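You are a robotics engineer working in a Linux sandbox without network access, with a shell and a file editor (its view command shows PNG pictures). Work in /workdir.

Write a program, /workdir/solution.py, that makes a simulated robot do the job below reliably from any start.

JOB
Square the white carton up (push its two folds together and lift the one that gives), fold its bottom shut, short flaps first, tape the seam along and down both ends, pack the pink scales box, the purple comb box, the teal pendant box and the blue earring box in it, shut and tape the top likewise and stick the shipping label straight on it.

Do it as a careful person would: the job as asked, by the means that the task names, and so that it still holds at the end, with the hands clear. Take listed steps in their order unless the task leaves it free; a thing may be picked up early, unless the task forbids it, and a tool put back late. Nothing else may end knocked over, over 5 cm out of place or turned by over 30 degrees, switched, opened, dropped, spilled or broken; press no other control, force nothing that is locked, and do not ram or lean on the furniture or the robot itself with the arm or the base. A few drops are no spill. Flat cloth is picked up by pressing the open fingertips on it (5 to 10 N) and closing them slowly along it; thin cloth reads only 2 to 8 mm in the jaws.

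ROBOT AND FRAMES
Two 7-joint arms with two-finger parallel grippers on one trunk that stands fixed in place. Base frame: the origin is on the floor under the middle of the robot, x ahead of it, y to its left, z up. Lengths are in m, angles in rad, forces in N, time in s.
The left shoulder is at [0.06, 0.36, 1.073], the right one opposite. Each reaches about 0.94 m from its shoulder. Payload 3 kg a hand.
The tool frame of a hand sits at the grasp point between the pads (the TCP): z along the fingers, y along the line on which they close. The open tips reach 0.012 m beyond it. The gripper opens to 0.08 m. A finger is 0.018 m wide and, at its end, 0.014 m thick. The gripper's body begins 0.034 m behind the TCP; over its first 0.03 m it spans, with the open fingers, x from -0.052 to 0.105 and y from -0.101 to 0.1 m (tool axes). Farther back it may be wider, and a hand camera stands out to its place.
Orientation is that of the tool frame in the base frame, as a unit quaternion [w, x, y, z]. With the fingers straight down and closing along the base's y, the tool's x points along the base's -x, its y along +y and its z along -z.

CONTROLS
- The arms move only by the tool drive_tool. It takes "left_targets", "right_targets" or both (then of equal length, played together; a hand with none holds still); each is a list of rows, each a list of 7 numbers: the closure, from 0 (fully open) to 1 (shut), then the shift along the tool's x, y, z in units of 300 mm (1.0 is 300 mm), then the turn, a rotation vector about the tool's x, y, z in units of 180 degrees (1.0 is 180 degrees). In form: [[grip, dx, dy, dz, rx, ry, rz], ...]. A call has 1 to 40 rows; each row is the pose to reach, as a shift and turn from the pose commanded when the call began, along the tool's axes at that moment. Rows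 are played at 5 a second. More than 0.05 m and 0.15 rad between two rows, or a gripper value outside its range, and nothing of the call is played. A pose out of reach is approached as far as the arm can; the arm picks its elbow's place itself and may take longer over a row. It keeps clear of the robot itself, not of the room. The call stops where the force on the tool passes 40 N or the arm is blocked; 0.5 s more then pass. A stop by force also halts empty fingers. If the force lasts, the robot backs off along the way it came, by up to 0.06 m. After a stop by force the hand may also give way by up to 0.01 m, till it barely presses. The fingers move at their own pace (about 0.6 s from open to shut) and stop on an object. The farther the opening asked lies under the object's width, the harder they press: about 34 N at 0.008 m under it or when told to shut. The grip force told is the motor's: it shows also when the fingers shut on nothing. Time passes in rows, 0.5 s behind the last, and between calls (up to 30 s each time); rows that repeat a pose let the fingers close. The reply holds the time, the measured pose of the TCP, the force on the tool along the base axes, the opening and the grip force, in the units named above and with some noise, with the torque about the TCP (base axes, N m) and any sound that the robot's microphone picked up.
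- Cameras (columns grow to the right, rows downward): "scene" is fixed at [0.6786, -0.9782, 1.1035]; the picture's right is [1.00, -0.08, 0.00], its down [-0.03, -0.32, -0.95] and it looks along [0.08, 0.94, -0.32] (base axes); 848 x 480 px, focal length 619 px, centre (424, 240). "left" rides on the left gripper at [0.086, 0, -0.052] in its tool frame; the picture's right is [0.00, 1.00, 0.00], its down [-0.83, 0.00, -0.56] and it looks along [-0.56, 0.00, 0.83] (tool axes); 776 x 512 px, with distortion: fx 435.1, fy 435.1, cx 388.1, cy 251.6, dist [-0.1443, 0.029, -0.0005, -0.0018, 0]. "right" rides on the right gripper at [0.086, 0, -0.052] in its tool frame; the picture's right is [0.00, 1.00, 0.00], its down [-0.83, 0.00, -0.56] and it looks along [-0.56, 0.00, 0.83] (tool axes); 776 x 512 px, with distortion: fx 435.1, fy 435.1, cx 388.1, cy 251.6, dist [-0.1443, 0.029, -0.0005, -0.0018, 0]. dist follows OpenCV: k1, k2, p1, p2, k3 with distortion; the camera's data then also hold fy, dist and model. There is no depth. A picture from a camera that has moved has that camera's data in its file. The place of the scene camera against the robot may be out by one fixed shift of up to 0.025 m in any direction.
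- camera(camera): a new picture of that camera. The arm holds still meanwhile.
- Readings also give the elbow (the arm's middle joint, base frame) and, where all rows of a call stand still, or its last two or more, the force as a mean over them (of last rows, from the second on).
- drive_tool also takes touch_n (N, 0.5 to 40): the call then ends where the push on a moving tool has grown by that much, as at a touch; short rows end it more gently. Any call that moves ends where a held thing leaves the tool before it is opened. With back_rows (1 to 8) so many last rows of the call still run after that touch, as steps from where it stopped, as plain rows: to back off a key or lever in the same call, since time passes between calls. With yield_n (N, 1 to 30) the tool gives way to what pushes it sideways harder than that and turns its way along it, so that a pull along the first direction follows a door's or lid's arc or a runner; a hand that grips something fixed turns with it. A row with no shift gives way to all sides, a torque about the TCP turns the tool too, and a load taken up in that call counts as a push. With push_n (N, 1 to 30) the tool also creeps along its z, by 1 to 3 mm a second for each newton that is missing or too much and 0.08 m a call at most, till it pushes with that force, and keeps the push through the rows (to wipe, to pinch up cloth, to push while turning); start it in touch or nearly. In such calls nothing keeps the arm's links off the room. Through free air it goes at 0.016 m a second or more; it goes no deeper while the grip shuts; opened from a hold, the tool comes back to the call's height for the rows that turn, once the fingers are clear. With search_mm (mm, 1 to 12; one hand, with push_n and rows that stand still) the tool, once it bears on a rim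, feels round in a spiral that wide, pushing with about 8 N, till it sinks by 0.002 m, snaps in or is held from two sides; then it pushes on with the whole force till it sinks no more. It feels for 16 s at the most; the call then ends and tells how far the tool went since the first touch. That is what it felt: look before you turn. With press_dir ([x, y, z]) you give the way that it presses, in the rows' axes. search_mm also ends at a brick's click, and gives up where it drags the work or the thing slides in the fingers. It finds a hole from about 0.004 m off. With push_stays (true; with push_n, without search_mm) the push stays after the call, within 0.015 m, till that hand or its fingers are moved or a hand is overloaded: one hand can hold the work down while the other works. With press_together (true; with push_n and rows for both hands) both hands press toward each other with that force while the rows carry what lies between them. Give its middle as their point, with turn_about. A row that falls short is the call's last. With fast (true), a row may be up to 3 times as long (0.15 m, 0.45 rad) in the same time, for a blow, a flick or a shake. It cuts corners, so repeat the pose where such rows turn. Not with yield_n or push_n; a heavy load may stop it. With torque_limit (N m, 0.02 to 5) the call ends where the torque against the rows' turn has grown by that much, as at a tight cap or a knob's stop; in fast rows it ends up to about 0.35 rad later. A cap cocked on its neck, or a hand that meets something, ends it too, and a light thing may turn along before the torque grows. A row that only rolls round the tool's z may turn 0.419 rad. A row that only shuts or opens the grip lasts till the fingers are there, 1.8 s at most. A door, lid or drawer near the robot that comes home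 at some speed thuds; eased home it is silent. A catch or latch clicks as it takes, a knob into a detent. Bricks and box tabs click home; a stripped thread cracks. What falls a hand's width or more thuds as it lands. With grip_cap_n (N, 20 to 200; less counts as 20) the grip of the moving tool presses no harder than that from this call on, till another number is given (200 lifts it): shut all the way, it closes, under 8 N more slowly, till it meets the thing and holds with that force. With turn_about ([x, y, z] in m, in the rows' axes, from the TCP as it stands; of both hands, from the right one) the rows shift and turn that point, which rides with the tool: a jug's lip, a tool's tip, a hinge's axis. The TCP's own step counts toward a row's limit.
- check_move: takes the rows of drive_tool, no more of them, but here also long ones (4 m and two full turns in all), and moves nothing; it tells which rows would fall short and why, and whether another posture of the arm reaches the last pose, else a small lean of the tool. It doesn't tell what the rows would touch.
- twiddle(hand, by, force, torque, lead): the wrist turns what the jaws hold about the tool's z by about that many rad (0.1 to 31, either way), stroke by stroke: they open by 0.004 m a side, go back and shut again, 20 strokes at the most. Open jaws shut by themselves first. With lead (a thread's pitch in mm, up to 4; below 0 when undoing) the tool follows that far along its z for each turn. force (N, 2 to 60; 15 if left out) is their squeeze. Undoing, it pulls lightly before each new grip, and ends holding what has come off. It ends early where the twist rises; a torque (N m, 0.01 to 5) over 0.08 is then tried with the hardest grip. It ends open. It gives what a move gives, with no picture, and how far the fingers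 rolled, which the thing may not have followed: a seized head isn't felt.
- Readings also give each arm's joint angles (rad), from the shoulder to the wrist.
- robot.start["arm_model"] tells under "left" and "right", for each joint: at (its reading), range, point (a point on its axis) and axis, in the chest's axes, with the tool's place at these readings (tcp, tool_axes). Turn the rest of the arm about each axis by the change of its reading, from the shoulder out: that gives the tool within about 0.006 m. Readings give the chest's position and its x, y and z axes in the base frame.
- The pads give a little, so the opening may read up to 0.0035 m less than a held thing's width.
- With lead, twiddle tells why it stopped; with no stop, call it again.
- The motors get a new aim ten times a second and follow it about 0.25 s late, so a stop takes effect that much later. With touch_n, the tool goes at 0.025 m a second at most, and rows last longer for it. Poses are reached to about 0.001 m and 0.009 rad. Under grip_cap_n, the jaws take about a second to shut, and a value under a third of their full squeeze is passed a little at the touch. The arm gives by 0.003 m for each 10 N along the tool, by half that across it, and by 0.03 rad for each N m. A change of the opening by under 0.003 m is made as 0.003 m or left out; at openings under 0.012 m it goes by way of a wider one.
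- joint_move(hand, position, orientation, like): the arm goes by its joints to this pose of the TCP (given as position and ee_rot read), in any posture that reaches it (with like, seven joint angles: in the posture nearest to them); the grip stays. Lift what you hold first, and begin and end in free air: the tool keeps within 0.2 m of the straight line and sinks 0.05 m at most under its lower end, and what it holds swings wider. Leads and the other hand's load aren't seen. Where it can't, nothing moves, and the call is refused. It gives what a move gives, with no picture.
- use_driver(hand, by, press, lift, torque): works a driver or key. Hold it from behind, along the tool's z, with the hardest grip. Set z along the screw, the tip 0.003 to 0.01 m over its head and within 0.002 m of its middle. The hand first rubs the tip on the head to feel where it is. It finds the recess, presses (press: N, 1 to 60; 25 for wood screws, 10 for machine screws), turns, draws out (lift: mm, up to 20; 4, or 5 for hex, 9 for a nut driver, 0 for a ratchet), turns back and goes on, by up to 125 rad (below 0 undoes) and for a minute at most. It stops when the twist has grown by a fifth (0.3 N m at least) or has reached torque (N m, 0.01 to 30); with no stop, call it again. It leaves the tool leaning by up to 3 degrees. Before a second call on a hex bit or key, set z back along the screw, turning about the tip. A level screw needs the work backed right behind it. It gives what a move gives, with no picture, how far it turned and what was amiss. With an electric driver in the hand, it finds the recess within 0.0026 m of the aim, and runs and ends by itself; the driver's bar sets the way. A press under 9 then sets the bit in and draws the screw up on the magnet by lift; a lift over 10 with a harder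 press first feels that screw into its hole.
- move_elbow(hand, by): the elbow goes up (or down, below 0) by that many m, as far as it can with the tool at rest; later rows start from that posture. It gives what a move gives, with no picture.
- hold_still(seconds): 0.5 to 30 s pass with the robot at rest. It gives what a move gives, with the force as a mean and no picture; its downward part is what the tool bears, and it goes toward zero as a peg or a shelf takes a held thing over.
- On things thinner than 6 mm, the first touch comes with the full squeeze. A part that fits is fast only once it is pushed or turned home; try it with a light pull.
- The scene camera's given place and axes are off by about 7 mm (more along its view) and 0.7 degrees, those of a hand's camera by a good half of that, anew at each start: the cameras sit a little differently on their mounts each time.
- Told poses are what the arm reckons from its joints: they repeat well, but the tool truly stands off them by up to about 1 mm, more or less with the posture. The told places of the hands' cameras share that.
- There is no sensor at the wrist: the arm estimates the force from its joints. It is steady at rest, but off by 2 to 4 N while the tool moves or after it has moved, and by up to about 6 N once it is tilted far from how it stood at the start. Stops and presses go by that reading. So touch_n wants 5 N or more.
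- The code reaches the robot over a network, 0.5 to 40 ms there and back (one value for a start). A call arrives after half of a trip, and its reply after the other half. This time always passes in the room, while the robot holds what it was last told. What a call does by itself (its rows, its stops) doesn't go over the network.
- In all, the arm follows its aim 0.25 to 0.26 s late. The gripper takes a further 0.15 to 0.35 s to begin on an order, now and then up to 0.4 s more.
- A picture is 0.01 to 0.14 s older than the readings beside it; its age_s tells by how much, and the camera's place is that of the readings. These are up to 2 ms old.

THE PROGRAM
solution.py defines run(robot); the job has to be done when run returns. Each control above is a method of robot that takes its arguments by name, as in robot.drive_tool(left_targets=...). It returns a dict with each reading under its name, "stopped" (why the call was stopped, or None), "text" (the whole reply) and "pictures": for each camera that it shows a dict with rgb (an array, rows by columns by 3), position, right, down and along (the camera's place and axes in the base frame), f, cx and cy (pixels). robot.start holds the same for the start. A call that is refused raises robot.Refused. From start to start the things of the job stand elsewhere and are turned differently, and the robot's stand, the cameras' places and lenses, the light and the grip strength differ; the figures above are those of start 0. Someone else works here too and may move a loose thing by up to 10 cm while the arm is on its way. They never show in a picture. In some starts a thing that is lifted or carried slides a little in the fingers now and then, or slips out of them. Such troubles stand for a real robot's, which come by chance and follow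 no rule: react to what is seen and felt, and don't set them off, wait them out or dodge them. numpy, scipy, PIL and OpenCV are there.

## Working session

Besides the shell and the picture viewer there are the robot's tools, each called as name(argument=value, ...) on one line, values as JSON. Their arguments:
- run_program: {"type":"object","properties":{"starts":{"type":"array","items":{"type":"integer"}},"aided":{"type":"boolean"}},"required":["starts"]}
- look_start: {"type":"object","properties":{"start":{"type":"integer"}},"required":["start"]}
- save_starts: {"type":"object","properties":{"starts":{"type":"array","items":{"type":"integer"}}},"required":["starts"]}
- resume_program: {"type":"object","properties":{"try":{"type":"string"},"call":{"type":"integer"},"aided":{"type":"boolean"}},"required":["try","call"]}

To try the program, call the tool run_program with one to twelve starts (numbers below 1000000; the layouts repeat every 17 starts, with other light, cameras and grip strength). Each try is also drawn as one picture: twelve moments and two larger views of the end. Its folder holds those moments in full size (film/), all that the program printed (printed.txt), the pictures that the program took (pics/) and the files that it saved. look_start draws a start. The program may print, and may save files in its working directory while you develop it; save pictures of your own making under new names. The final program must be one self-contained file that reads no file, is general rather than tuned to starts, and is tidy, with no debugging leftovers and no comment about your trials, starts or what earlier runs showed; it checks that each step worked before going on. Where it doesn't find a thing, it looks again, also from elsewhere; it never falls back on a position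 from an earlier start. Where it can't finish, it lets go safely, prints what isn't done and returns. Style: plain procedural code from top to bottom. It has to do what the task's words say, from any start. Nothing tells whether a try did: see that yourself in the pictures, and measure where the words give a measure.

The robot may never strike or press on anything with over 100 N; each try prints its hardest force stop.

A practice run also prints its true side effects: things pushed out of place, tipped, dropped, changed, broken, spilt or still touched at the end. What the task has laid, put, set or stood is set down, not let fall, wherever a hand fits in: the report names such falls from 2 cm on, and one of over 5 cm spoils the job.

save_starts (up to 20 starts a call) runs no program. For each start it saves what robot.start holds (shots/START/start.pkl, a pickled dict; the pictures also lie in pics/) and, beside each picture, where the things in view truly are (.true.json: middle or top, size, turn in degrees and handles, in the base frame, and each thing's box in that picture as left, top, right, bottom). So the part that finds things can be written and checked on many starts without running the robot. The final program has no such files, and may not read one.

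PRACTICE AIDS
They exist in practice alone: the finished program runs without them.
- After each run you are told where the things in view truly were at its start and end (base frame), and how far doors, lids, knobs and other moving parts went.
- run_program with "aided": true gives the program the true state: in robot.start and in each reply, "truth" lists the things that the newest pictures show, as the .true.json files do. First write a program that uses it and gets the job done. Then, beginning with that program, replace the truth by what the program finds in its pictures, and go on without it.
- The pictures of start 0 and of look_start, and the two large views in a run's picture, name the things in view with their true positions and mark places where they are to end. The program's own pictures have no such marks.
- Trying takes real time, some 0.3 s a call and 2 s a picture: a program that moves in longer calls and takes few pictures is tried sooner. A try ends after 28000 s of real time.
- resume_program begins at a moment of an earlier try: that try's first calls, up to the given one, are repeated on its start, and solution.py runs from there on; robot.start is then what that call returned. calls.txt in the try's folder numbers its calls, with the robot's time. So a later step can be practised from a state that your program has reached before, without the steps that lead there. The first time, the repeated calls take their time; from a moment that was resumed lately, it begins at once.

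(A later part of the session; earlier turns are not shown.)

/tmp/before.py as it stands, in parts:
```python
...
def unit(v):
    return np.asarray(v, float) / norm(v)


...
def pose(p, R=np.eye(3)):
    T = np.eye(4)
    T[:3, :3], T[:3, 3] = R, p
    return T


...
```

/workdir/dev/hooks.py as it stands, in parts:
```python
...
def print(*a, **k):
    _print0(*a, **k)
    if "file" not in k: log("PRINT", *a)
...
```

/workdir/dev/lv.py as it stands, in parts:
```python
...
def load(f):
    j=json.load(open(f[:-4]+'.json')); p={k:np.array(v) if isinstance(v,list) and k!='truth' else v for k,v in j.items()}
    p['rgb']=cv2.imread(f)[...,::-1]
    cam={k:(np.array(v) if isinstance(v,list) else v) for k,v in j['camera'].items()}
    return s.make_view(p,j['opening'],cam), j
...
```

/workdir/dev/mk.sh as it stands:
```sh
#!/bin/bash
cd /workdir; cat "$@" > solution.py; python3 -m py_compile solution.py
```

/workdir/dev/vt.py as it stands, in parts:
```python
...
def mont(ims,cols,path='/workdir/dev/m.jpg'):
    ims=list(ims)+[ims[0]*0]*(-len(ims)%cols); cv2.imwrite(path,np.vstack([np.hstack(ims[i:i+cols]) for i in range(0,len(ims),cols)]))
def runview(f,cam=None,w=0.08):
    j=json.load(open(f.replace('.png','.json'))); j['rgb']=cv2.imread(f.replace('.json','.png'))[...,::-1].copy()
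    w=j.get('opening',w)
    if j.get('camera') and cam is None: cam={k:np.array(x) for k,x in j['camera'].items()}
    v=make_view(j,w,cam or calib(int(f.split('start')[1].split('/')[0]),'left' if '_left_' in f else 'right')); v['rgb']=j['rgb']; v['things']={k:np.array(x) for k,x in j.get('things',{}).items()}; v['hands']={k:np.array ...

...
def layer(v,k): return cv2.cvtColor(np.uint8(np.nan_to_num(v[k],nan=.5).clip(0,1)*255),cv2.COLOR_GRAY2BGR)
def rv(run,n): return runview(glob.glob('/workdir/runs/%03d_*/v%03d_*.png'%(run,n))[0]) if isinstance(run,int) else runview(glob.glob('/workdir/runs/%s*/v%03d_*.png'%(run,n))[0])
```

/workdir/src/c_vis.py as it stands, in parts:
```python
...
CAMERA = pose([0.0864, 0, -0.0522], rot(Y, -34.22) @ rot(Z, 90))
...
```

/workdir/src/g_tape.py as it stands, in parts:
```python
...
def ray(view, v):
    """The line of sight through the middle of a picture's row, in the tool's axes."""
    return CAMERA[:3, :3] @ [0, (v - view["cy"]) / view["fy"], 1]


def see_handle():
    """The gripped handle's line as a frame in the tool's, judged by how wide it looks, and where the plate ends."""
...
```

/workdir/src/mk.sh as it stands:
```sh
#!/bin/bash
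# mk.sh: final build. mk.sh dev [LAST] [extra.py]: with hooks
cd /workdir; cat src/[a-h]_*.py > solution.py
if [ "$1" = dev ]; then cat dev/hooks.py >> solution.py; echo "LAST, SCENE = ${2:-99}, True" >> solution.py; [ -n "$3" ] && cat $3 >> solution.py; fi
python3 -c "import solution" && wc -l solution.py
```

run_program(starts=[75,76,77,78,79,80], aided=false)

```text
start 75: the program ran to its end; ended at 1058 s after 485 calls; force stops 0; side effects: none; picture: runs/110_start75/film.png
truly, at the start (base frame, m): white carton middle [0.71, -0.138, 0.742], turned -79.0 degrees; pink scales box middle [0.647, 0.144, 0.756], turned -103.0 degrees; white carton inside top [0.666, -0.146, 0.828], turned -79.0 degrees; purple comb box middle [0.769, 0.084, 0.752], turned -65.0 degrees; teal pendant box middle [0.753, 0.347, 0.754], turned 76.0 degrees; blue earring box middle [0.705, 0.254, 0.755], turned 120.0 degrees; shipping label middle [0.875, 0.089, 0.815], turned -85.0 degrees; white carton left bottom flap middle [0.615, -0.12, 0.749], turned to 0.0 degrees (shut 90.0, open 0.0); white carton front bottom flap middle [0.618, -0.155, 0.742], turned to 0.0 degrees (shut 90.0, open 0.0); white carton back bottom flap middle [0.649, -0.322, 0.752], turned to 0.0 degrees (shut 90.0, open 0.0); white carton left wall middle [0.703, -0.103, 0.749], turned to 2.0 degrees (shut 90.0, open 0.0); white carton right bottom flap middle [0.66, -0.356, 0.745], turned to -0.0 degrees (shut 90.0, open 0.0); white carton back wall middle [0.742, -0.305, 0.752], turned to 178.0 degrees (shut 90.0, open 0.0); label feeder middle [0.901, 0.092, 0.777], turned -85.0 degrees; white carton right wall middle [0.748, -0.339, 0.745], turned to 2.0 degrees (shut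 90.0, open 0.0); white carton left top flap middle [0.792, -0.086, 0.749], turned to 0.0 degrees (shut 90.0, open 0.0)
truly, at the end (base frame, m): white carton middle [0.647, -0.052, 0.792], turned 0.0 degrees; shipping label middle [0.648, -0.096, 0.845], turned -90.0 degrees; white carton back top flap middle [0.641, -0.183, 0.843], turned to 89.7 degrees (shut 90.0, open 0.0); white carton back wall middle [0.641, -0.226, 0.792], turned to 88.2 degrees (shut 90.0, open 0.0); white carton front top flap middle [0.647, -0.096, 0.843], turned to 89.7 degrees (shut 90.0, open 0.0); white carton left top flap middle [0.565, -0.141, 0.838], turned to 91.1 degrees (shut 90.0, open 0.0); teal tape gun middle [0.863, -0.538, 0.769], turned -5.0 degrees; white carton right top flap middle [0.722, -0.138, 0.836], turned to 93.6 degrees (shut 90.0, open 0.0); white carton left wall middle [0.522, -0.139, 0.792], turned to 91.8 degrees (shut 90.0, open 0.0)
truly, parts that move: white carton left bottom flap turns from 90 (shut) to 0 (open) degrees: 0 at the start, 0 to 159 on the way, 89.7 at the end; white carton front bottom flap turns from 90 (shut) to 0 (open) degrees: 0 at the start, 0 to 90.3 on the way, 90 at the end; white carton back bottom flap turns from 90 (shut) to 0 (open) degrees: 0 at the start, 0 to 90.3 on the way, 90 at the end; white carton left wall turns from 90 (shut) to 0 (open) degrees: 2 at the start, 2 to 135 on the way, 91.8 at the end; white carton right bottom flap turns from 90 (shut) to 0 (open) degrees: -0 at the start, -0 to 158.1 on the way, 89.7 at the end; white carton back wall turns from 90 (shut) to 0 (open) degrees: 178 at the start, 45 to 178 on the way, 88.2 at the end; white carton right wall turns from 90 (shut) to 0 (open) degrees: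 2 at the start, 2 to 135 on the way, 91.8 at the end; white carton left top flap turns from 90 (shut) to 0 (open) degrees: 0 at the start, 0 to 156.8 on the way, 91.1 at the end
The carton is packed, taped and labelled.

start 76: the program ran to its end; ended at 1041 s after 474 calls; force stops 0; side effects: none; picture: runs/110_start76/film.png
truly, at the start (base frame, m): white carton middle [0.718, -0.184, 0.742], turned -95.0 degrees; pink scales box middle [0.653, 0.148, 0.756], turned -100.0 degrees; white carton inside top [0.673, -0.18, 0.828], turned -95.0 degrees; purple comb box middle [0.625, 0.032, 0.752], turned 15.0 degrees; teal pendant box middle [0.729, 0.29, 0.754], turned 44.0 degrees; blue earring box middle [0.768, 0.16, 0.755], turned -94.0 degrees; shipping label middle [0.75, 0.044, 0.815], turned -97.0 degrees; white carton back bottom flap middle [0.609, -0.345, 0.752], turned to 0.0 degrees (shut 90.0, open 0.0); white carton front bottom flap middle [0.624, -0.175, 0.742], turned to 0.0 degrees (shut 90.0, open 0.0); white carton left bottom flap middle [0.631, -0.141, 0.749], turned to 0.0 degrees (shut 90.0, open 0.0); white carton right bottom flap middle [0.61, -0.38, 0.745], turned to -0.0 degrees (shut 90.0, open 0.0); white carton back wall middle [0.703, -0.353, 0.752], turned to 178.0 degrees (shut 90.0, open 0.0); white carton left wall middle [0.721, -0.149, 0.749], turned to 2.0 degrees (shut 90.0, open 0.0); white carton right wall middle [0.7, -0.388, 0.745], turned to 2.0 degrees (shut 90.0, open 0.0); white carton back top flap middle [0.796, -0.361, 0.752], turned to 0.0 degrees (shut 90.0, open 0.0); white carton front top flap middle [0.811, -0.192, 0.742], turned to 0.0 degrees (shut 90.0, open 0.0)
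truly, at the end (base frame, m): white carton middle [0.639, -0.054, 0.794], turned 2.0 degrees; shipping label middle [0.648, -0.099, 0.846], turned -88.0 degrees; white carton back top flap middle [0.638, -0.185, 0.843], turned to 90.1 degrees (shut 90.0, open 0.0); white carton back wall middle [0.639, -0.228, 0.792], turned to 88.3 degrees (shut 90.0, open 0.0); teal tape gun middle [0.791, -0.577, 0.769], turned 24.0 degrees; white carton front top flap middle [0.64, -0.098, 0.844], turned to 90.3 degrees (shut 90.0, open 0.0); label feeder middle [0.775, 0.041, 0.777], turned -97.0 degrees; white carton left top flap middle [0.561, -0.146, 0.839], turned to 90.6 degrees (shut 90.0, open 0.0); white carton right top flap middle [0.718, -0.138, 0.838], turned to 92.7 degrees (shut 90.0, open 0.0); white carton left wall middle [0.517, -0.145, 0.793], turned to 91.7 degrees (shut 90.0, open 0.0)
truly, parts that move: white carton back bottom flap turns from 90 (shut) to 0 (open) degrees: 0 at the start, 0 to 90 on the way, 89.5 at the end; white carton front bottom flap turns from 90 (shut) to 0 (open) degrees: 0 at the start, 0 to 89.5 on the way, 89.5 at the end; white carton left bottom flap turns from 90 (shut) to 0 (open) degrees: 0 at the start, 0 to 158.2 on the way, 89.7 at the end; white carton right bottom flap turns from 90 (shut) to 0 (open) degrees: -0 at the start, -0 to 152.5 on the way, 89.7 at the end; white carton back wall turns from 90 (shut) to 0 (open) degrees: 178 at the start, 45 to 178 on the way, 88.3 at the end; white carton left wall turns from 90 (shut) to 0 (open) degrees: 2 at the start, 2 to 135 on the way, 91.7 at the end; white carton right wall turns from 90 (shut) to 0 (open) degrees: 2 at the start, 2 to 135 on the way, 91.7 at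 the end; white carton back top flap turns from 90 (shut) to 0 (open) degrees: 0 at the start, 0 to 90.2 on the way, 90.1 at the end
The carton is packed, taped and labelled.

start 77: the program ran to its end; ended at 419 s after 205 calls; force stops 0; side effects: parcel gun is still touched; picture: runs/110_start77/film.png
truly, at the start (base frame, m): white carton middle [0.725, -0.065, 0.742], turned -90.0 degrees; pink scales box middle [0.586, 0.123, 0.756], turned 176.0 degrees; white carton inside top [0.68, -0.065, 0.828], turned -90.0 degrees; purple comb box middle [0.718, 0.169, 0.752], turned 80.0 degrees; teal pendant box middle [0.59, 0.364, 0.754], turned -85.0 degrees; blue earring box middle [0.723, 0.354, 0.755], turned 147.0 degrees; shipping label middle [0.83, 0.17, 0.815], turned -90.0 degrees; white carton back bottom flap middle [0.631, -0.235, 0.752], turned to 0.0 degrees (shut 90.0, open 0.0); white carton front bottom flap middle [0.631, -0.065, 0.742], turned to 0.0 degrees (shut 90.0, open 0.0); white carton left bottom flap middle [0.635, -0.03, 0.749], turned to 0.0 degrees (shut 90.0, open 0.0); white carton right bottom flap middle [0.635, -0.27, 0.745], turned to -0.0 degrees (shut 90.0, open 0.0); white carton back wall middle [0.725, -0.235, 0.752], turned to 178.0 degrees (shut 90.0, open 0.0); white carton left wall middle [0.725, -0.03, 0.749], turned to 2.0 degrees (shut 90.0, open 0.0); white carton right wall middle [0.725, -0.27, 0.745], turned to 2.0 degrees (shut 90.0, open 0.0); white carton back top flap middle [0.819, -0.235, 0.752], turned to 0.0 degrees (shut 90.0, open 0.0); white carton front top flap middle [0.819, -0.065, 0.742], turned to 0.0 degrees (shut 90.0, open 0.0)
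truly, at the end (base frame, m): white carton middle [0.623, -0.053, 0.876], turned -178.0 degrees; pink scales box middle [0.586, 0.123, 0.756], turned 176.0 degrees; white carton inside top [0.626, -0.139, 0.921], turned -178.0 degrees; purple comb box middle [0.718, 0.169, 0.752], turned 80.0 degrees; teal pendant box middle [0.59, 0.364, 0.754], turned -85.0 degrees; blue earring box middle [0.723, 0.354, 0.755], turned 147.0 degrees; shipping label middle [0.83, 0.17, 0.815], turned -90.0 degrees; teal tape gun middle [0.769, -0.261, 0.827], turned -174.0 degrees; white carton left wall middle [0.746, -0.135, 0.876], turned to 88.3 degrees (shut 90.0, open 0.0); white carton left bottom flap middle [0.703, -0.135, 0.921], turned to 93.5 degrees (shut 90.0, open 0.0); white carton left top flap middle [0.746, -0.135, 0.787], turned to 0.1 degrees (shut 90.0, open 0.0); white carton back wall middle [0.625, -0.226, 0.876], turned to 91.7 degrees (shut 90.0, open 0.0); white carton back bottom flap middle [0.624, -0.192, 0.953], turned to 53.2 degrees (shut 90.0, open 0.0); white carton back top flap middle [0.625, -0.226, 0.783], turned to 0.2 degrees (shut 90.0, open 0.0); white carton front bottom flap middle [0.624, -0.087, 0.953], turned to 53.3 degrees (shut 90.0, open 0.0); carton leaflet middle [1.089, -0.15, 0.873], turned -90.0 degrees
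truly, parts that move: white carton back bottom flap turns from 90 (shut) to 0 (open) degrees: 0 at the start, 0 to 90.3 on the way, 53.2 at the end; white carton front bottom flap turns from 90 (shut) to 0 (open) degrees: 0 at the start, 0 to 90.3 on the way, 53.3 at the end; white carton left bottom flap turns from 90 (shut) to 0 (open) degrees: 0 at the start, 0 to 161.1 on the way, 93.5 at the end; white carton right bottom flap turns from 90 (shut) to 0 (open) degrees: -0 at the start, -0 to 155 on the way, 90.3 at the end; white carton back wall turns from 90 (shut) to 0 (open) degrees: 178 at the start, 45 to 178 on the way, 91.7 at the end; white carton left wall turns from 90 (shut) to 0 (open) degrees: 2 at the start, 2 to 135 on the way, 88.3 at the end; white carton right wall turns from 90 (shut) to 0 (open) degrees: 2 at the start, 2 to 135 on the way, 88.4 at the end; white carton back top flap turns from 90 (shut) to 0 (open) degrees: 0 at the start, -0.9 to 0.6 on the way, 0.2 at the end
Laying the gun down, because the tape does not take on the carton's end.
Laying the gun down, because the tape does not take on the carton's end.
The tape gun is not back yet, because the arm stopped: a pose is out of reach.
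The tape gun is not back yet, because the arm stopped: a pose is out of reach.
The tape gun is not back yet, because the arm stopped: a pose is out of reach.
The tape gun is not back yet, because the arm stopped: a pose is out of reach.
The tape gun is not back yet, because the arm stopped: a pose is out of reach.
The tape gun is not back yet, because the arm stopped: a pose is out of reach.
The right hand is not clear, because the arm stopped: a pose is out of reach.
Stopped because the tape gun could not be laid back. Not done: tape the bottom, turn the carton over, pack the boxes, fold the top shut, tape the top, stick the label on.

start 78: the program ran to its end; ended at 1087 s after 498 calls; force stops 0; side effects: none; picture: runs/110_start78/film.png
truly, at the start (base frame, m): white carton middle [0.725, -0.201, 0.742], turned -94.0 degrees; pink scales box middle [0.605, 0.047, 0.756], turned -87.0 degrees; white carton inside top [0.681, -0.198, 0.828], turned -94.0 degrees; purple comb box middle [0.713, 0.068, 0.752], turned 89.0 degrees; teal pendant box middle [0.66, 0.181, 0.754], turned -173.0 degrees; blue earring box middle [0.76, 0.23, 0.755], turned 73.0 degrees; shipping label middle [0.83, 0.07, 0.815], turned -90.0 degrees; white carton back bottom flap middle [0.621, -0.364, 0.752], turned to 0.0 degrees (shut 90.0, open 0.0); white carton right bottom flap middle [0.622, -0.399, 0.745], turned to -0.0 degrees (shut 90.0, open 0.0); white carton back wall middle [0.714, -0.37, 0.752], turned to 178.0 degrees (shut 90.0, open 0.0); white carton front bottom flap middle [0.632, -0.195, 0.742], turned to 0.0 degrees (shut 90.0, open 0.0); white carton right wall middle [0.712, -0.405, 0.745], turned to 2.0 degrees (shut 90.0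, open 0.0); white carton left bottom flap middle [0.638, -0.16, 0.749], turned to 0.0 degrees (shut 90.0, open 0.0); white carton left wall middle [0.727, -0.166, 0.749], turned to 2.0 degrees (shut 90.0, open 0.0); white carton back top flap middle [0.808, -0.376, 0.752], turned to 0.0 degrees (shut 90.0, open 0.0); white carton right top flap middle [0.802, -0.411, 0.745], turned to -0.0 degrees (shut 90.0, open 0.0)
truly, at the end (base frame, m): white carton middle [0.637, -0.049, 0.793], turned 2.0 degrees; shipping label middle [0.644, -0.091, 0.846], turned -88.0 degrees; teal tape gun middle [0.741, -0.578, 0.769], turned 4.0 degrees; white carton back top flap middle [0.639, -0.18, 0.844], turned to 89.4 degrees (shut 90.0, open 0.0); white carton back wall middle [0.64, -0.222, 0.792], turned to 89.6 degrees (shut 90.0, open 0.0); white carton front top flap middle [0.638, -0.092, 0.844], turned to 89.4 degrees (shut 90.0, open 0.0); white carton left top flap middle [0.56, -0.138, 0.839], turned to 90.1 degrees (shut 90.0, open 0.0); label feeder middle [0.856, 0.07, 0.777], turned -90.0 degrees; white carton right top flap middle [0.717, -0.133, 0.836], turned to 94.9 degrees (shut 90.0, open 0.0)
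truly, parts that move: white carton back bottom flap turns from 90 (shut) to 0 (open) degrees: 0 at the start, 0 to 90.3 on the way, 89.8 at the end; white carton right bottom flap turns from 90 (shut) to 0 (open) degrees: -0 at the start, -0 to 153 on the way, 89.7 at the end; white carton back wall turns from 90 (shut) to 0 (open) degrees: 178 at the start, 45 to 178 on the way, 89.6 at the end; white carton front bottom flap turns from 90 (shut) to 0 (open) degrees: 0 at the start, 0 to 89.8 on the way, 89.8 at the end; white carton right wall turns from 90 (shut) to 0 (open) degrees: 2 at the start, 2 to 135 on the way, 90.4 at the end; white carton left bottom flap turns from 90 (shut) to 0 (open) degrees: 0 at the start, 0 to 162.2 on the way, 90.3 at the end; white carton left wall turns from 90 (shut) to 0 (open) degrees: 2 at the start, 2 to 135 on the way, 90.4 at the end; white carton back top flap turns from 90 (shut) to 0 (open) degrees: 0 at the start, 0 to 90.1 on the way, 89.4 at the end
The carton is packed, taped and labelled.

start 79: the program ran to its end; ended at 1029 s after 473 calls; force stops 0; side effects: none; picture: runs/110_start79/film.png
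truly, at the start (base frame, m): white carton middle [0.712, -0.223, 0.742], turned -78.0 degrees; pink scales box middle [0.608, 0.025, 0.756], turned 180.0 degrees; white carton inside top [0.668, -0.232, 0.828], turned -78.0 degrees; purple comb box middle [0.762, 0.019, 0.752], turned 102.0 degrees; teal pendant box middle [0.609, 0.192, 0.754], turned 171.0 degrees; blue earring box middle [0.723, 0.165, 0.755], turned 167.0 degrees; shipping label middle [0.875, 0.052, 0.815], turned -106.0 degrees; white carton left bottom flap middle [0.616, -0.207, 0.749], turned to 0.0 degrees (shut 90.0, open 0.0); white carton front bottom flap middle [0.62, -0.242, 0.742], turned to 0.0 degrees (shut 90.0, open 0.0); white carton left wall middle [0.704, -0.189, 0.749], turned to 2.0 degrees (shut 90.0, open 0.0); white carton back bottom flap middle [0.654, -0.408, 0.752], turned to 0.0 degrees (shut 90.0, open 0.0); white carton right bottom flap middle [0.665, -0.442, 0.745], turned to -0.0 degrees (shut 90.0, open 0.0); white carton back wall middle [0.746, -0.389, 0.752], turned to 178.0 degrees (shut 90.0, open 0.0); white carton left top flap middle [0.793, -0.171, 0.749], turned to 0.0 degrees (shut 90.0, open 0.0); white carton front top flap middle [0.803, -0.204, 0.742], turned to 0.0 degrees (shut 90.0, open 0.0); white carton right wall middle [0.753, -0.424, 0.745], turned to 2.0 degrees (shut 90.0, open 0.0)
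truly, at the end (base frame, m): white carton middle [0.639, -0.05, 0.792], turned 2.0 degrees; shipping label middle [0.643, -0.092, 0.845], turned -88.0 degrees; teal tape gun middle [0.731, -0.617, 0.769], turned -13.0 degrees; white carton back top flap middle [0.637, -0.181, 0.843], turned to 90.1 degrees (shut 90.0, open 0.0); white carton back wall middle [0.639, -0.224, 0.792], turned to 88.0 degrees (shut 90.0, open 0.0); white carton front top flap middle [0.641, -0.094, 0.843], turned to 90.2 degrees (shut 90.0, open 0.0); white carton left top flap middle [0.56, -0.142, 0.837], turned to 92.6 degrees (shut 90.0, open 0.0); white carton right top flap middle [0.718, -0.133, 0.838], turned to 91.7 degrees (shut 90.0, open 0.0); white carton left wall middle [0.517, -0.142, 0.792], turned to 92.0 degrees (shut 90.0, open 0.0)
truly, parts that move: white carton left bottom flap turns from 90 (shut) to 0 (open) degrees: 0 at the start, 0 to 160 on the way, 89.7 at the end; white carton front bottom flap turns from 90 (shut) to 0 (open) degrees: 0 at the start, 0 to 90.3 on the way, 90 at the end; white carton left wall turns from 90 (shut) to 0 (open) degrees: 2 at the start, 2 to 135 on the way, 92 at the end; white carton back bottom flap turns from 90 (shut) to 0 (open) degrees: 0 at the start, 0 to 90.3 on the way, 90 at the end; white carton right bottom flap turns from 90 (shut) to 0 (open) degrees: -0 at the start, -0 to 155.6 on the way, 89.7 at the end; white carton back wall turns from 90 (shut) to 0 (open) degrees: 178 at the start, 45 to 178 on the way, 88 at the end; white carton left top flap turns from 90 (shut) to 0 (open) degrees: 0 at the start, 0 to 159.7 on the way, 92.6 at the end; white carton front top flap turns from 90 (shut) to 0 (open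) degrees: 0 at the start, -0.3 to 90.3 on the way, 90.2 at the end
The carton is packed, taped and labelled.

start 80: the program ran to its end; ended at 1098 s after 525 calls; force stops 0; side effects: none; picture: runs/110_start80/film.png
truly, at the start (base frame, m): white carton middle [0.69, -0.183, 0.742], turned -94.0 degrees; pink scales box middle [0.607, 0.029, 0.756], turned -99.0 degrees; white carton inside top [0.646, -0.18, 0.828], turned -94.0 degrees; purple comb box middle [0.71, 0.062, 0.752], turned -99.0 degrees; teal pendant box middle [0.794, 0.213, 0.754], turned -6.0 degrees; blue earring box middle [0.64, 0.204, 0.755], turned -99.0 degrees; shipping label middle [0.852, 0.05, 0.815], turned -98.0 degrees; white carton back bottom flap middle [0.584, -0.345, 0.752], turned to 0.0 degrees (shut 90.0, open 0.0); white carton right bottom flap middle [0.585, -0.381, 0.745], turned to -0.0 degrees (shut 90.0, open 0.0); white carton front bottom flap middle [0.596, -0.176, 0.742], turned to 0.0 degrees (shut 90.0, open 0.0); white carton left bottom flap middle [0.603, -0.141, 0.749], turned to 0.0 degrees (shut 90.0, open 0.0); white carton back wall middle [0.677, -0.352, 0.752], turned to 178.0 degrees (shut 90.0, open 0.0); white carton right wall middle [0.675, -0.388, 0.745], turned to 2.0 degrees (shut 90.0, open 0.0); white carton left wall middle [0.693, -0.148, 0.749], turned to 2.0 degrees (shut 90.0, open 0.0); label feeder middle [0.878, 0.046, 0.777], turned -98.0 degrees; white carton back top flap middle [0.771, -0.36, 0.752], turned to 0.0 degrees (shut 90.0, open 0.0)
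truly, at the end (base frame, m): white carton middle [0.64, -0.052, 0.793], turned 1.0 degrees; shipping label middle [0.645, -0.096, 0.845], turned -89.0 degrees; white carton back top flap middle [0.64, -0.183, 0.843], turned to 90.3 degrees (shut 90.0, open 0.0); white carton back wall middle [0.641, -0.226, 0.792], turned to 89.4 degrees (shut 90.0, open 0.0); white carton front top flap middle [0.641, -0.095, 0.843], turned to 90.4 degrees (shut 90.0, open 0.0); teal tape gun middle [0.82, -0.566, 0.769], turned -4.0 degrees; white carton left top flap middle [0.562, -0.141, 0.837], turned to 93.6 degrees (shut 90.0, open 0.0); white carton right top flap middle [0.719, -0.137, 0.837], turned to 93.1 degrees (shut 90.0, open 0.0); white carton left wall middle [0.519, -0.141, 0.793], turned to 90.6 degrees (shut 90.0, open 0.0)
truly, parts that move: white carton back bottom flap turns from 90 (shut) to 0 (open) degrees: 0 at the start, 0 to 90.3 on the way, 89.8 at the end; white carton right bottom flap turns from 90 (shut) to 0 (open) degrees: -0 at the start, -0 to 155.3 on the way, 89.7 at the end; white carton front bottom flap turns from 90 (shut) to 0 (open) degrees: 0 at the start, 0 to 90 on the way, 89.8 at the end; white carton left bottom flap turns from 90 (shut) to 0 (open) degrees: 0 at the start, 0 to 162.4 on the way, 89.7 at the end; white carton back wall turns from 90 (shut) to 0 (open) degrees: 178 at the start, 45 to 178 on the way, 89.4 at the end; white carton right wall turns from 90 (shut) to 0 (open) degrees: 2 at the start, 2 to 135 on the way, 90.6 at the end; white carton left wall turns from 90 (shut) to 0 (open) degrees: 2 at the start, 2 to 135 on the way, 90.6 at the end; white carton back top flap turns from 90 (shut) to 0 (open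) degrees: 0 at the start, 0 to 90.4 on the way, 90.3 at the end
The carton is packed, taped and labelled.
```

View /workdir/runs/110_start77/film.png

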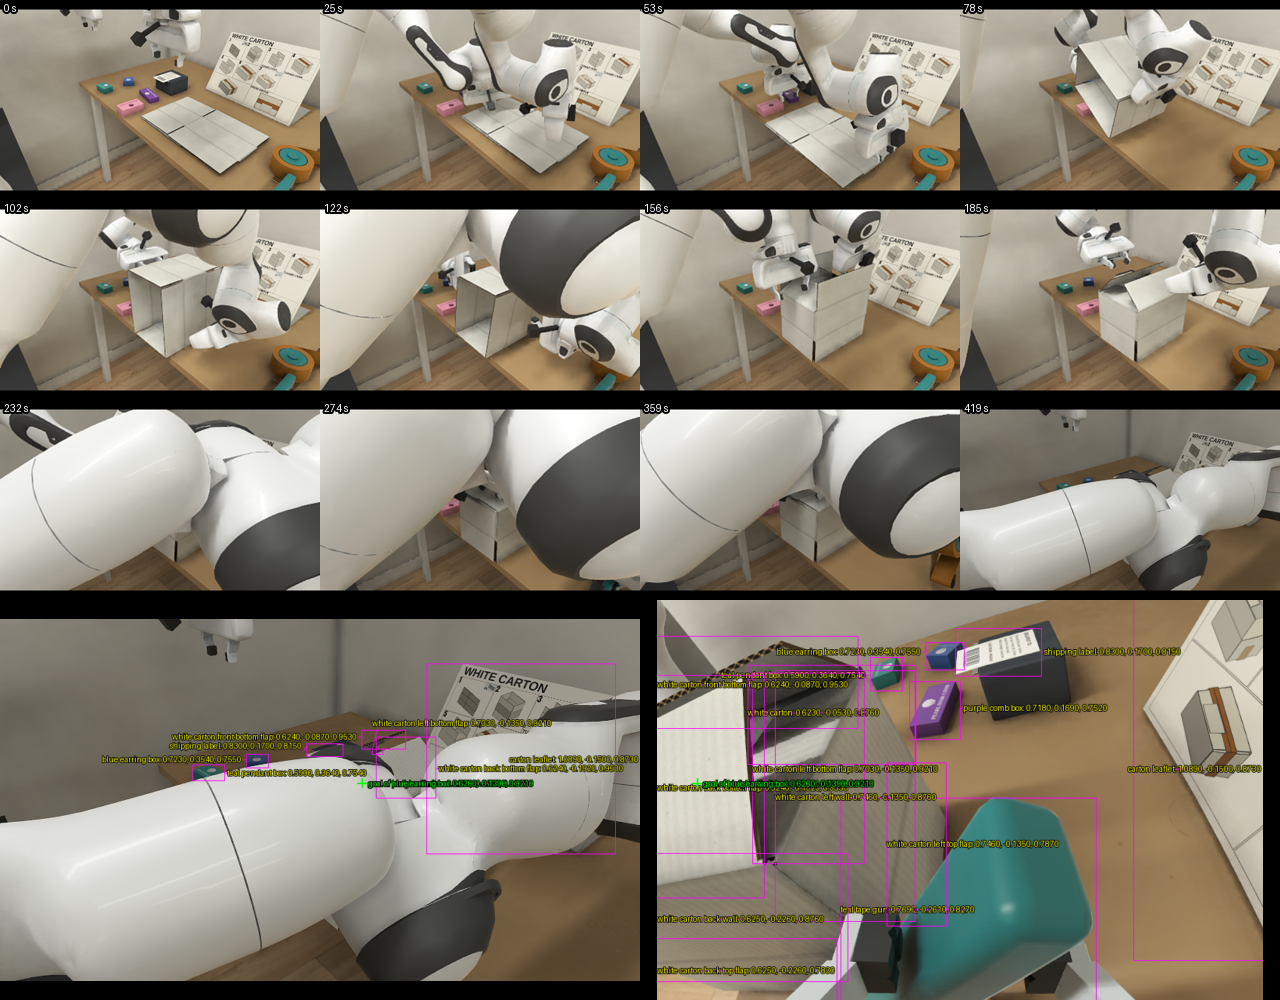

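```bash
cd /workdir; ls runs/110_start77/pics | tail -22 | tr '\n' ' '; awk '$1>=80' runs/110_start77/calls.txt | awk '{printf "%s:%s%s ", $1,$2,substr($4,1,1)}' | cut -c1-1800
```

```text
165_left.json 165_left.png 166_right.json 166_right.png 169_left.json 169_left.png 175_right.json 175_right.png 186_right.json 186_right.png 188_right.json 188_right.png 191_right.json 191_right.png 194_right.json 194_right.png 199_right.json 199_right.png 201_right.json 201_right.png 223_right.json 223_right.png 80:187.8d 81:187.8c 82:187.9c 83:190.1d 84:196.6d 85:200.1d 86:201.9d 87:202.6d 88:208.7d 89:208.8c 90:211.3d 91:212.3d 92:212.3c 93:214.7d 94:214.8c 95:218.6d 96:220.4d 97:220.5c 98:221.8d 99:230.4d 100:232.3d 101:232.3c 102:236.9d 103:237.0c 104:239.0d 105:239.9d 106:241.2d 107:242.4d 108:243.5d 109:244.7d 110:245.8d 111:246.9d 112:248.5d 113:250.0d 114:251.5d 115:253.1d 116:253.8d 117:254.9d 118:255.0c 119:259.0d 120:259.1c 121:265.0d 122:265.1c 123:270.5d 124:274.4d 125:275.5d 126:277.2d 127:281.0d 128:281.9d 129:282.6d 130:285.4j 131:291.4d 132:292.3d 133:292.3c 134:292.4c 135:300.1d 136:301.0d 137:301.1c 138:304.4d 139:305.4d 140:313.9d 141:316.4d 142:316.5c 143:322.0d 144:324.6j 145:325.3d 146:328.5d 147:329.4d 148:332.9d 149:334.7d 150:335.4d 151:337.6d 152:337.6c 153:340.1d 154:340.1c 155:342.5d 156:343.4d 157:343.5c 158:347.4d 159:349.0d 160:349.0c 161:350.2d 162:358.8d 163:360.7d 164:360.7c 165:365.3d 166:365.3c 167:367.3d 168:368.2d 169:369.6d 170:370.7d 171:371.9d 172:373.0d 173:374.1d 174:375.3d 175:376.4d 176:377.5d 177:378.7d 178:380.2d 179:381.8d 180:383.3d 181:384.8d 182:386.0d 183:387.1d 184:388.2d 185:389.0d 186:390.1d 187:390.1c 188:392.7d 189:393.5d 190:394.4d 191:395.1d 192:396.0d 193:396.7d 194:397.6d 195:398.4d 196:399.3d 197:400.0d 198:400.8d 199:402.1d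 200:405.6d 201:406.6d 202:415.1d 203:417.1d 204:418.3d 205:419.2d 
```

```bash
cd /workdir && src/mk.sh dev 4
```

```text
1562 solution.py
```

run_program(starts=[77], aided=true)

```text
start 77: the program ran to its end; ended at 1100 s after 497 calls; force stops 0; side effects: none; picture: runs/111_start77/film.png
truly, at the start (base frame, m): white carton middle [0.725, -0.065, 0.742], turned -90.0 degrees; pink scales box middle [0.586, 0.123, 0.756], turned 176.0 degrees; white carton inside top [0.68, -0.065, 0.828], turned -90.0 degrees; purple comb box middle [0.718, 0.169, 0.752], turned 80.0 degrees; teal pendant box middle [0.59, 0.364, 0.754], turned -85.0 degrees; blue earring box middle [0.723, 0.354, 0.755], turned 147.0 degrees; shipping label middle [0.83, 0.17, 0.815], turned -90.0 degrees; white carton back bottom flap middle [0.631, -0.235, 0.752], turned to 0.0 degrees (shut 90.0, open 0.0); white carton front bottom flap middle [0.631, -0.065, 0.742], turned to 0.0 degrees (shut 90.0, open 0.0); white carton left bottom flap middle [0.635, -0.03, 0.749], turned to 0.0 degrees (shut 90.0, open 0.0); white carton right bottom flap middle [0.635, -0.27, 0.745], turned to -0.0 degrees (shut 90.0, open 0.0); white carton back wall middle [0.725, -0.235, 0.752], turned to 178.0 degrees (shut 90.0, open 0.0); white carton left wall middle [0.725, -0.03, 0.749], turned to 2.0 degrees (shut 90.0, open 0.0); white carton right wall middle [0.725, -0.27, 0.745], turned to 2.0 degrees (shut 90.0, open 0.0); white carton back top flap middle [0.819, -0.235, 0.752], turned to 0.0 degrees (shut 90.0, open 0.0); white carton front top flap middle [0.819, -0.065, 0.742], turned to 0.0 degrees (shut 90.0, open 0.0)
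truly, at the end (base frame, m): white carton middle [0.647, -0.051, 0.876], turned -180.0 degrees; pink scales box middle [0.586, 0.123, 0.756], turned 176.0 degrees; purple comb box middle [0.718, 0.169, 0.752], turned 80.0 degrees; teal pendant box middle [0.59, 0.364, 0.754], turned -85.0 degrees; blue earring box middle [0.723, 0.354, 0.755], turned 147.0 degrees; shipping label middle [0.83, 0.17, 0.815], turned -90.0 degrees; white carton back bottom flap middle [0.647, -0.191, 0.953], turned to 52.8 degrees (shut 90.0, open 0.0); white carton back wall middle [0.647, -0.225, 0.876], turned to 90.3 degrees (shut 90.0, open 0.0); white carton front bottom flap middle [0.647, -0.086, 0.953], turned to 52.8 degrees (shut 90.0, open 0.0); teal tape gun middle [0.734, -0.476, 0.769], turned 2.0 degrees; white carton right bottom flap middle [0.568, -0.139, 0.923], turned to 89.9 degrees (shut 90.0, open 0.0); white carton back top flap middle [0.647, -0.224, 0.783], turned to 1.0 degrees (shut 90.0, open 0.0); white carton right wall middle [0.525, -0.139, 0.876], turned to 89.7 degrees (shut 90.0, open 0.0); white carton left bottom flap middle [0.726, -0.138, 0.921], turned to 93.3 degrees (shut 90.0, open 0.0); white carton front top flap middle [0.647, -0.052, 0.783], turned to 0.7 degrees (shut 90.0, open 0.0); label feeder middle [0.856, 0.17, 0.777], turned -90.0 degrees
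truly, parts that move: white carton back bottom flap turns from 90 (shut) to 0 (open) degrees: 0 at the start, 0 to 89.4 on the way, 52.8 at the end; white carton front bottom flap turns from 90 (shut) to 0 (open) degrees: 0 at the start, 0 to 89.6 on the way, 52.8 at the end; white carton left bottom flap turns from 90 (shut) to 0 (open) degrees: 0 at the start, 0 to 160.4 on the way, 93.3 at the end; white carton right bottom flap turns from 90 (shut) to 0 (open) degrees: -0 at the start, -0 to 154.7 on the way, 89.9 at the end; white carton back wall turns from 90 (shut) to 0 (open) degrees: 178 at the start, 45 to 178 on the way, 90.3 at the end; white carton left wall turns from 90 (shut) to 0 (open) degrees: 2 at the start, 2 to 135 on the way, 89.7 at the end; white carton right wall turns from 90 (shut) to 0 (open) degrees: 2 at the start, 2 to 135 on the way, 89.7 at the end; white carton back top flap turns from 90 (shut) to 0 (open) degrees: 0 at the start, -0.2 to 1.2 on the way, 1 at the end
Laying the gun down, because the gun has slid in the fingers.
Laying the gun down, because the gun has slid in the fingers.
Laying the gun down, because the gun has slid in the fingers.
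Laying the gun down, because the gun has slid in the fingers.
Laying the gun down, because the gun has slid in the fingers.
Laying the gun down, because the gun has slid in the fingers.
Laying the gun down, because the gun has slid in the fingers.
Laying the gun down, because the gun has slid in the fingers.
TROUBLE tape the bottom the seam could not be taped
```

```bash
cd /workdir && L=runs/111_start77/log.txt; sed -n '/#### STEP 3/,$p' $L | grep -v "^   pic\|^   fit\|settle" | sed -E 's/, /,/g; s/ Bb=[^;]*//' | sed -n '8,42p' | cut -c1-150; grep "handle\|joints" $L | head -24
```

```text
102 t221 tape_seam/hold_flaps:1079 l[573,-142,952] F[-1,2,10] T0.05 w63.4 e9,126
     = C[.635 -.053 .876] y-179.0 t90
103 t222 tape_seam/hold_flaps:1080 l[572,-142,947] F[1,2,10] T-0.04 w63.1 e9,125
     = C[.635 -.053 .876] y-179.0 t90
104 t223 take_gun/grip:170 r[642,-418,930] F[0,1,2] T-0.02 w49.7 e-50,125
105 t229 locate/travel:218 r[714,-477,980] F[-2,0,0] T-0.05 w49.7 e-40,132
     = C[.635 -.053 .876] y-179.0 t90
   see gun True 0.94 [ 0.7344 -0.4764] 2.2  0.6s
107 t232 hover/travel:218 r[727,-493,889] F[-2,1,0] T-0.18 w49.7 e-42,130
     = C[.635 -.053 .876] y-179.0 t90
   see gun True 0.84 [ 0.7333 -0.4764] 2.5 err [-1  0  0] 1 0.6s
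109 t234 hover/travel:218 r[691,-494,825] F[-1,-1,-2] T-0.02 w49.7 e-43,129
   see gun True 0.93 [ 0.7306 -0.4764] 2.1 err [-3  0  0] 0 0.6s
112 t239 tape_seam/take_gun:1043 r[692,-496,769] F[-2,0,1] T-0.05 w49.7 e-43,125
113 t241 take_gun/grip:170 r[692,-495,769] F[0,-1,0] T0.24 w22.0 e-43,125
     = gun[.733 -.477 .769] y2.0 t0
   handle [ -2.   0. -16.] 0.123 plate 9 [-42.  16.   5.]
115 t242 tape_seam/bring_gun:1086 r[692,-495,793] F[-1,-1,-4] T0.16 w22.0 e-43,127
     = gun[.733 -.476 .794] y2.0 t0
116 t251 tape_seam/bring_gun:1089 r[744,-464,957] F[-1,1,-1] T0.28 w22.0 e-49,120
     = gun[.762 -.476 .918] y-88.0 t73
117 t252 tape_seam/bring_gun:1089 r[744,-470,957] F[0,0,-2] T0.21 w22.0 e-52,116
     = C[.635 -.054 .876] y-179.0 t90; gun[.762 -.471 .916] y-76.0 t90
   handle [ -2.   0. -16.] 0.119 plate 8 [-41.  18.   5.]
119 t257 tape_seam/bring_gun:1089 r[808,-136,975] F[0,0,-3] T0.04 w22.0 e-39,118
     = C[.635 -.053 .876] y-179.0 t90; gun[.828 -.136 .935] y-1.0 t90
   handle [-2.  0. -7.] 0.259 plate 34 [-41.  18.   5.]
PRINT Laying the gun down,because the gun has slid in the fingers.
121 t258 return_gun/grip:170 r[808,-136,975] F[0,0,-3] T0.05 w22.0 e-39,118
122 t259 return_gun/withdraw_gun:1102 r[805,-133,1000] F[-2,-1,-2] T0.04 w22.0 e-39,119
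     = gun[.826 -.133 .961] y-2.0 t90
     = gun[.826 -.133 .96] y-1.0 t90
124 t262 return_gun/withdraw_gun:1103 r[744,-471,957] F[-1,0,-2] T0.02 w22.0 e-52,116
     = C[.635 -.053 .876] y-179.0 t90; gun[.762 -.471 .916] y-101.0 t90
     = gun[.762 -.471 .916] y-102.0 t90
   pic v021_right_see_handle
   handle [ -2.   0. -16.] 0.123 plate 9 [-42.  16.   5.]
   pic v022_right_see_handle
   handle [ -2.   0. -16.] 0.119 plate 8 [-41.  18.   5.]
   pic v023_right_see_handle
   handle [-2.  0. -7.] 0.259 plate 34 [-41.  18.   5.]
   joints [-0.39 -0.05  0.16  2.1   0.01  1.08 -0.23]
   pic v034_right_see_handle
   handle [ -2.   0. -14.] 0.133 plate 11 [-42.  17.   5.]
   pic v035_right_see_handle
   handle [ -2.   0. -16.] 0.12 plate 8 [-40.  18.   6.]
   pic v036_right_see_handle
   handle [-2.  0. -7.] 0.262 plate 35 [-41.  18.   6.]
   joints [-0.48 -0.05  0.25  2.1   0.01  1.09 -0.24]
   pic v047_right_see_handle
   handle [ -2.   0. -13.] 0.142 plate 12 [-42.  17.   6.]
   pic v048_right_see_handle
   handle [ -2.   0. -15.] 0.118 plate 8 [-40.  18.   6.]
   pic v049_right_see_handle
   handle [-2.  0. -6.] 0.269 plate 35 [-40.  18.   6.]
   joints [-0.58 -0.05  0.35  2.1   0.01  1.09 -0.24]
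   pic v060_right_see_handle
   handle [ -2.   0. -14.] 0.13 plate 11 [-41.  17.   5.]
   pic v061_right_see_handle
```

```bash
cd /workdir && cat > dev/t3.py <<'E'
exec(open('/workdir/dev/vt.py').read())
vs=[rv('111_start77',n) for n in (21,22,23)]
ims=[v['rgb'][...,::-1].copy() for v in vs]+[layer(v,'teal') for v in vs]
mont([cv2.resize(i,None,fx=.55,fy=.55) for i in ims],3)
for v in vs:
    c=json.load(open(glob.glob('runs/111_start77/v021*.json')[0]))['camera']
    print([ (int(x),round(float(v['red'][160,x]-c['red']),2),round(float(v['yellow'][160,x]-c['yellow']),2)) for x in range(300,480,20)], v['rgb'][160,388], v['rgb'][330,388])
E
python3 dev/t3.py
```

```text
[(300, -0.78, 0.01), (320, -0.8, 0.0), (340, -0.82, 0.01), (360, -0.82, 0.01), (380, -0.83, 0.01), (400, -0.82, 0.0), (420, -0.81, 0.0), (440, -0.82, 0.02), (460, -0.82, 0.01)] [31 79 77] [35 79 76]
[(300, -0.6, 0.01), (320, -0.64, -0.0), (340, -0.64, 0.0), (360, -0.65, 0.01), (380, -0.69, 0.0), (400, -0.72, -0.0), (420, -0.72, -0.0), (440, -0.72, 0.0), (460, -0.71, -0.0)] [40 87 84] [49 89 86]
[(300, -0.63, 0.01), (320, -0.61, -0.0), (340, -0.61, -0.0), (360, -0.63, 0.0), (380, -0.65, 0.0), (400, -0.67, -0.0), (420, -0.66, 0.0), (440, -0.65, -0.01), (460, -0.65, -0.02)] [41 83 80] [48 89 86]
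```

View /workdir/dev/m.jpg

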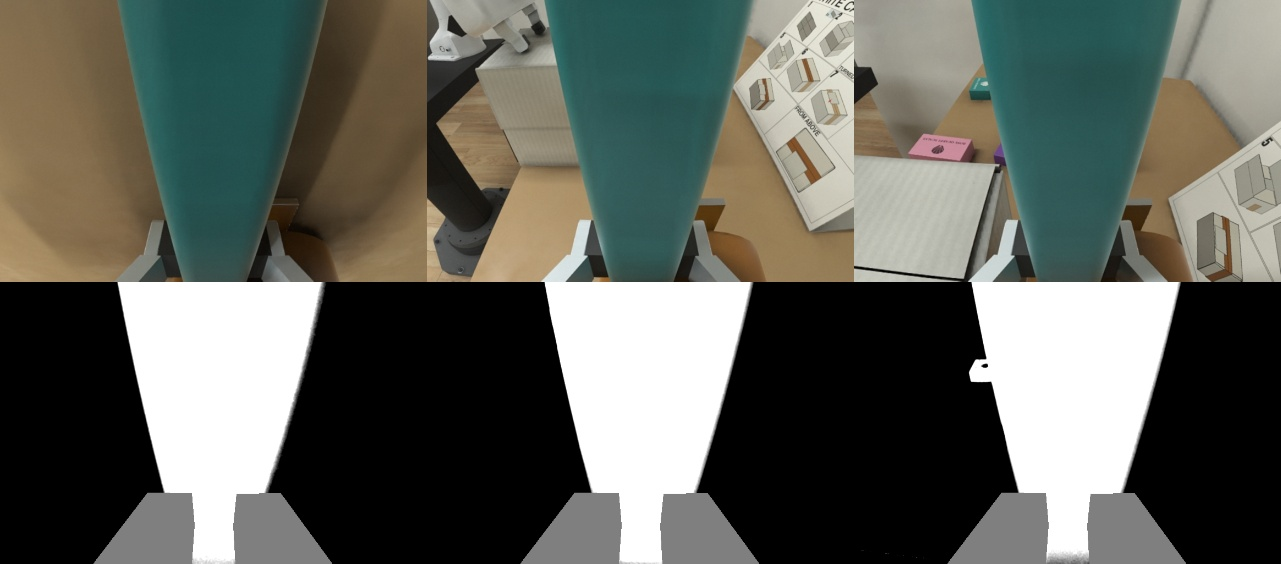

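```bash
cd /workdir && cat > dev/t4.py <<'E'
exec(open('/workdir/dev/vt.py').read())
from scipy.stats import siegelslopes
def meas(view,new):
    patches = cv2.connectedComponents(np.uint8(view["teal"] > 0.5))[1]
    widths = (patches == patches[250, 388]).sum(1)
    if not widths[0] or not patches[250, 388]: return None
    plate = (view["yellow"][315:, 430:560] < view['cam']["yellow"] - 0.7).sum(1) > 5
    if new:
        rows=np.arange(*new); fit=siegelslopes(widths[rows],rows); w=lambda v: np.polyval(fit,v)
    else: w=lambda v: np.median(widths[v - 10:v + 10])
    tail, front = (ray(view, v) * view["f"] * 0.02 / w(v) for v in (160, 330))
    edge = ray(view, 315 + np.argmax([*plate, True]))
    along = unit(front - tail); up = np.cross(along, Y)
    line = pose(CAMERA[:3, 3] + front - (CAMERA[:3, 3] + front) @ along * along, np.column_stack([along, Y, up]))
    return line[2,3]*1000, np.degrees(line[2,0]), 1000*(CAMERA[:3, 3] + edge * (front @ up - 0.04) / (edge @ up)) @ along
R=[];names=[]
for f in sorted(glob.glob('runs/10[023]_*/v*see_handle.png'))+sorted(glob.glob('runs/111_*/v*see_handle.png'))[:6]:
    v=runview(f); v['cam']=json.load(open(f.replace('.png','.json')))['camera']
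    m=[meas(v,k) for k in (None,(60,370),(100,360))]
    if m[0]: R.append(m); names.append(f)
R=np.array(R); print(len(R))
for k in (1,2):
    d=R[:,k]-R[:,0]; ok=np.abs(d-np.median(d,0)).max(1)<4
    print(k,'median',np.median(d,0),'std',d[ok].std(0),'outliers',(~ok).sum())
for n,r,o in zip(names,R,ok):
    if not o or '111_' in n: print(n[5:24],r.round(1).tolist())
E
python3 dev/t4.py
cat > solution.py <<'E'
import numpy as np
def run(robot):
    r = robot.start
    print(r["text"][:900])
    print(r["right_joint angles"], r["right_elbow"])
    r = robot.move_elbow(hand="right", by=0.15)
    print(r["right_joint angles"], r["right_elbow"], r["stopped"])
    r = robot.move_elbow(hand="right", by=0.15)
    print(r["right_joint angles"], r["right_elbow"], r["stopped"])
E
```

```text
103
1 median [-1.1133 -0.8779 -2.2406] std [0.5159 0.4013 1.0164] outliers 6
2 median [-0.6573 -0.4879 -1.2683] std [0.4898 0.3868 1.014 ] outliers 5
100_start37/v022_ri [[-14.1, 14.1, 195.7], [-14.9, 13.6, 182.1], [-13.7, 14.5, 205.0]]
100_start37/v023_ri [[-12.0, 15.5, 238.0], [-14.3, 13.9, 189.9], [-11.3, 16.1, 260.3]]
102_start72/v061_ri [[-11.5, 13.4, 133.2], [-12.5, 12.8, 123.8], [-12.1, 13.1, 127.8]]
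111_start77/v021_ri [[-15.7, 7.1, 9.5], [-16.6, 6.3, 7.5], [-16.1, 6.7, 8.6]]
111_start77/v022_ri [[-16.3, 6.8, 7.9], [-17.8, 5.6, 5.0], [-17.5, 5.9, 5.6]]
111_start77/v023_ri [[-7.1, 14.9, 34.2], [-15.3, 7.6, 10.4], [-15.1, 7.7, 10.8]]
111_start77/v034_ri [[-14.4, 7.6, 10.9], [-15.8, 6.5, 8.1], [-15.9, 6.5, 7.9]]
111_start77/v035_ri [[-15.6, 6.9, 8.0], [-16.5, 6.2, 6.4], [-16.5, 6.2, 6.4]]
111_start77/v036_ri [[-6.6, 15.0, 34.9], [-14.6, 7.7, 11.2], [-14.4, 7.9, 11.6]]
```

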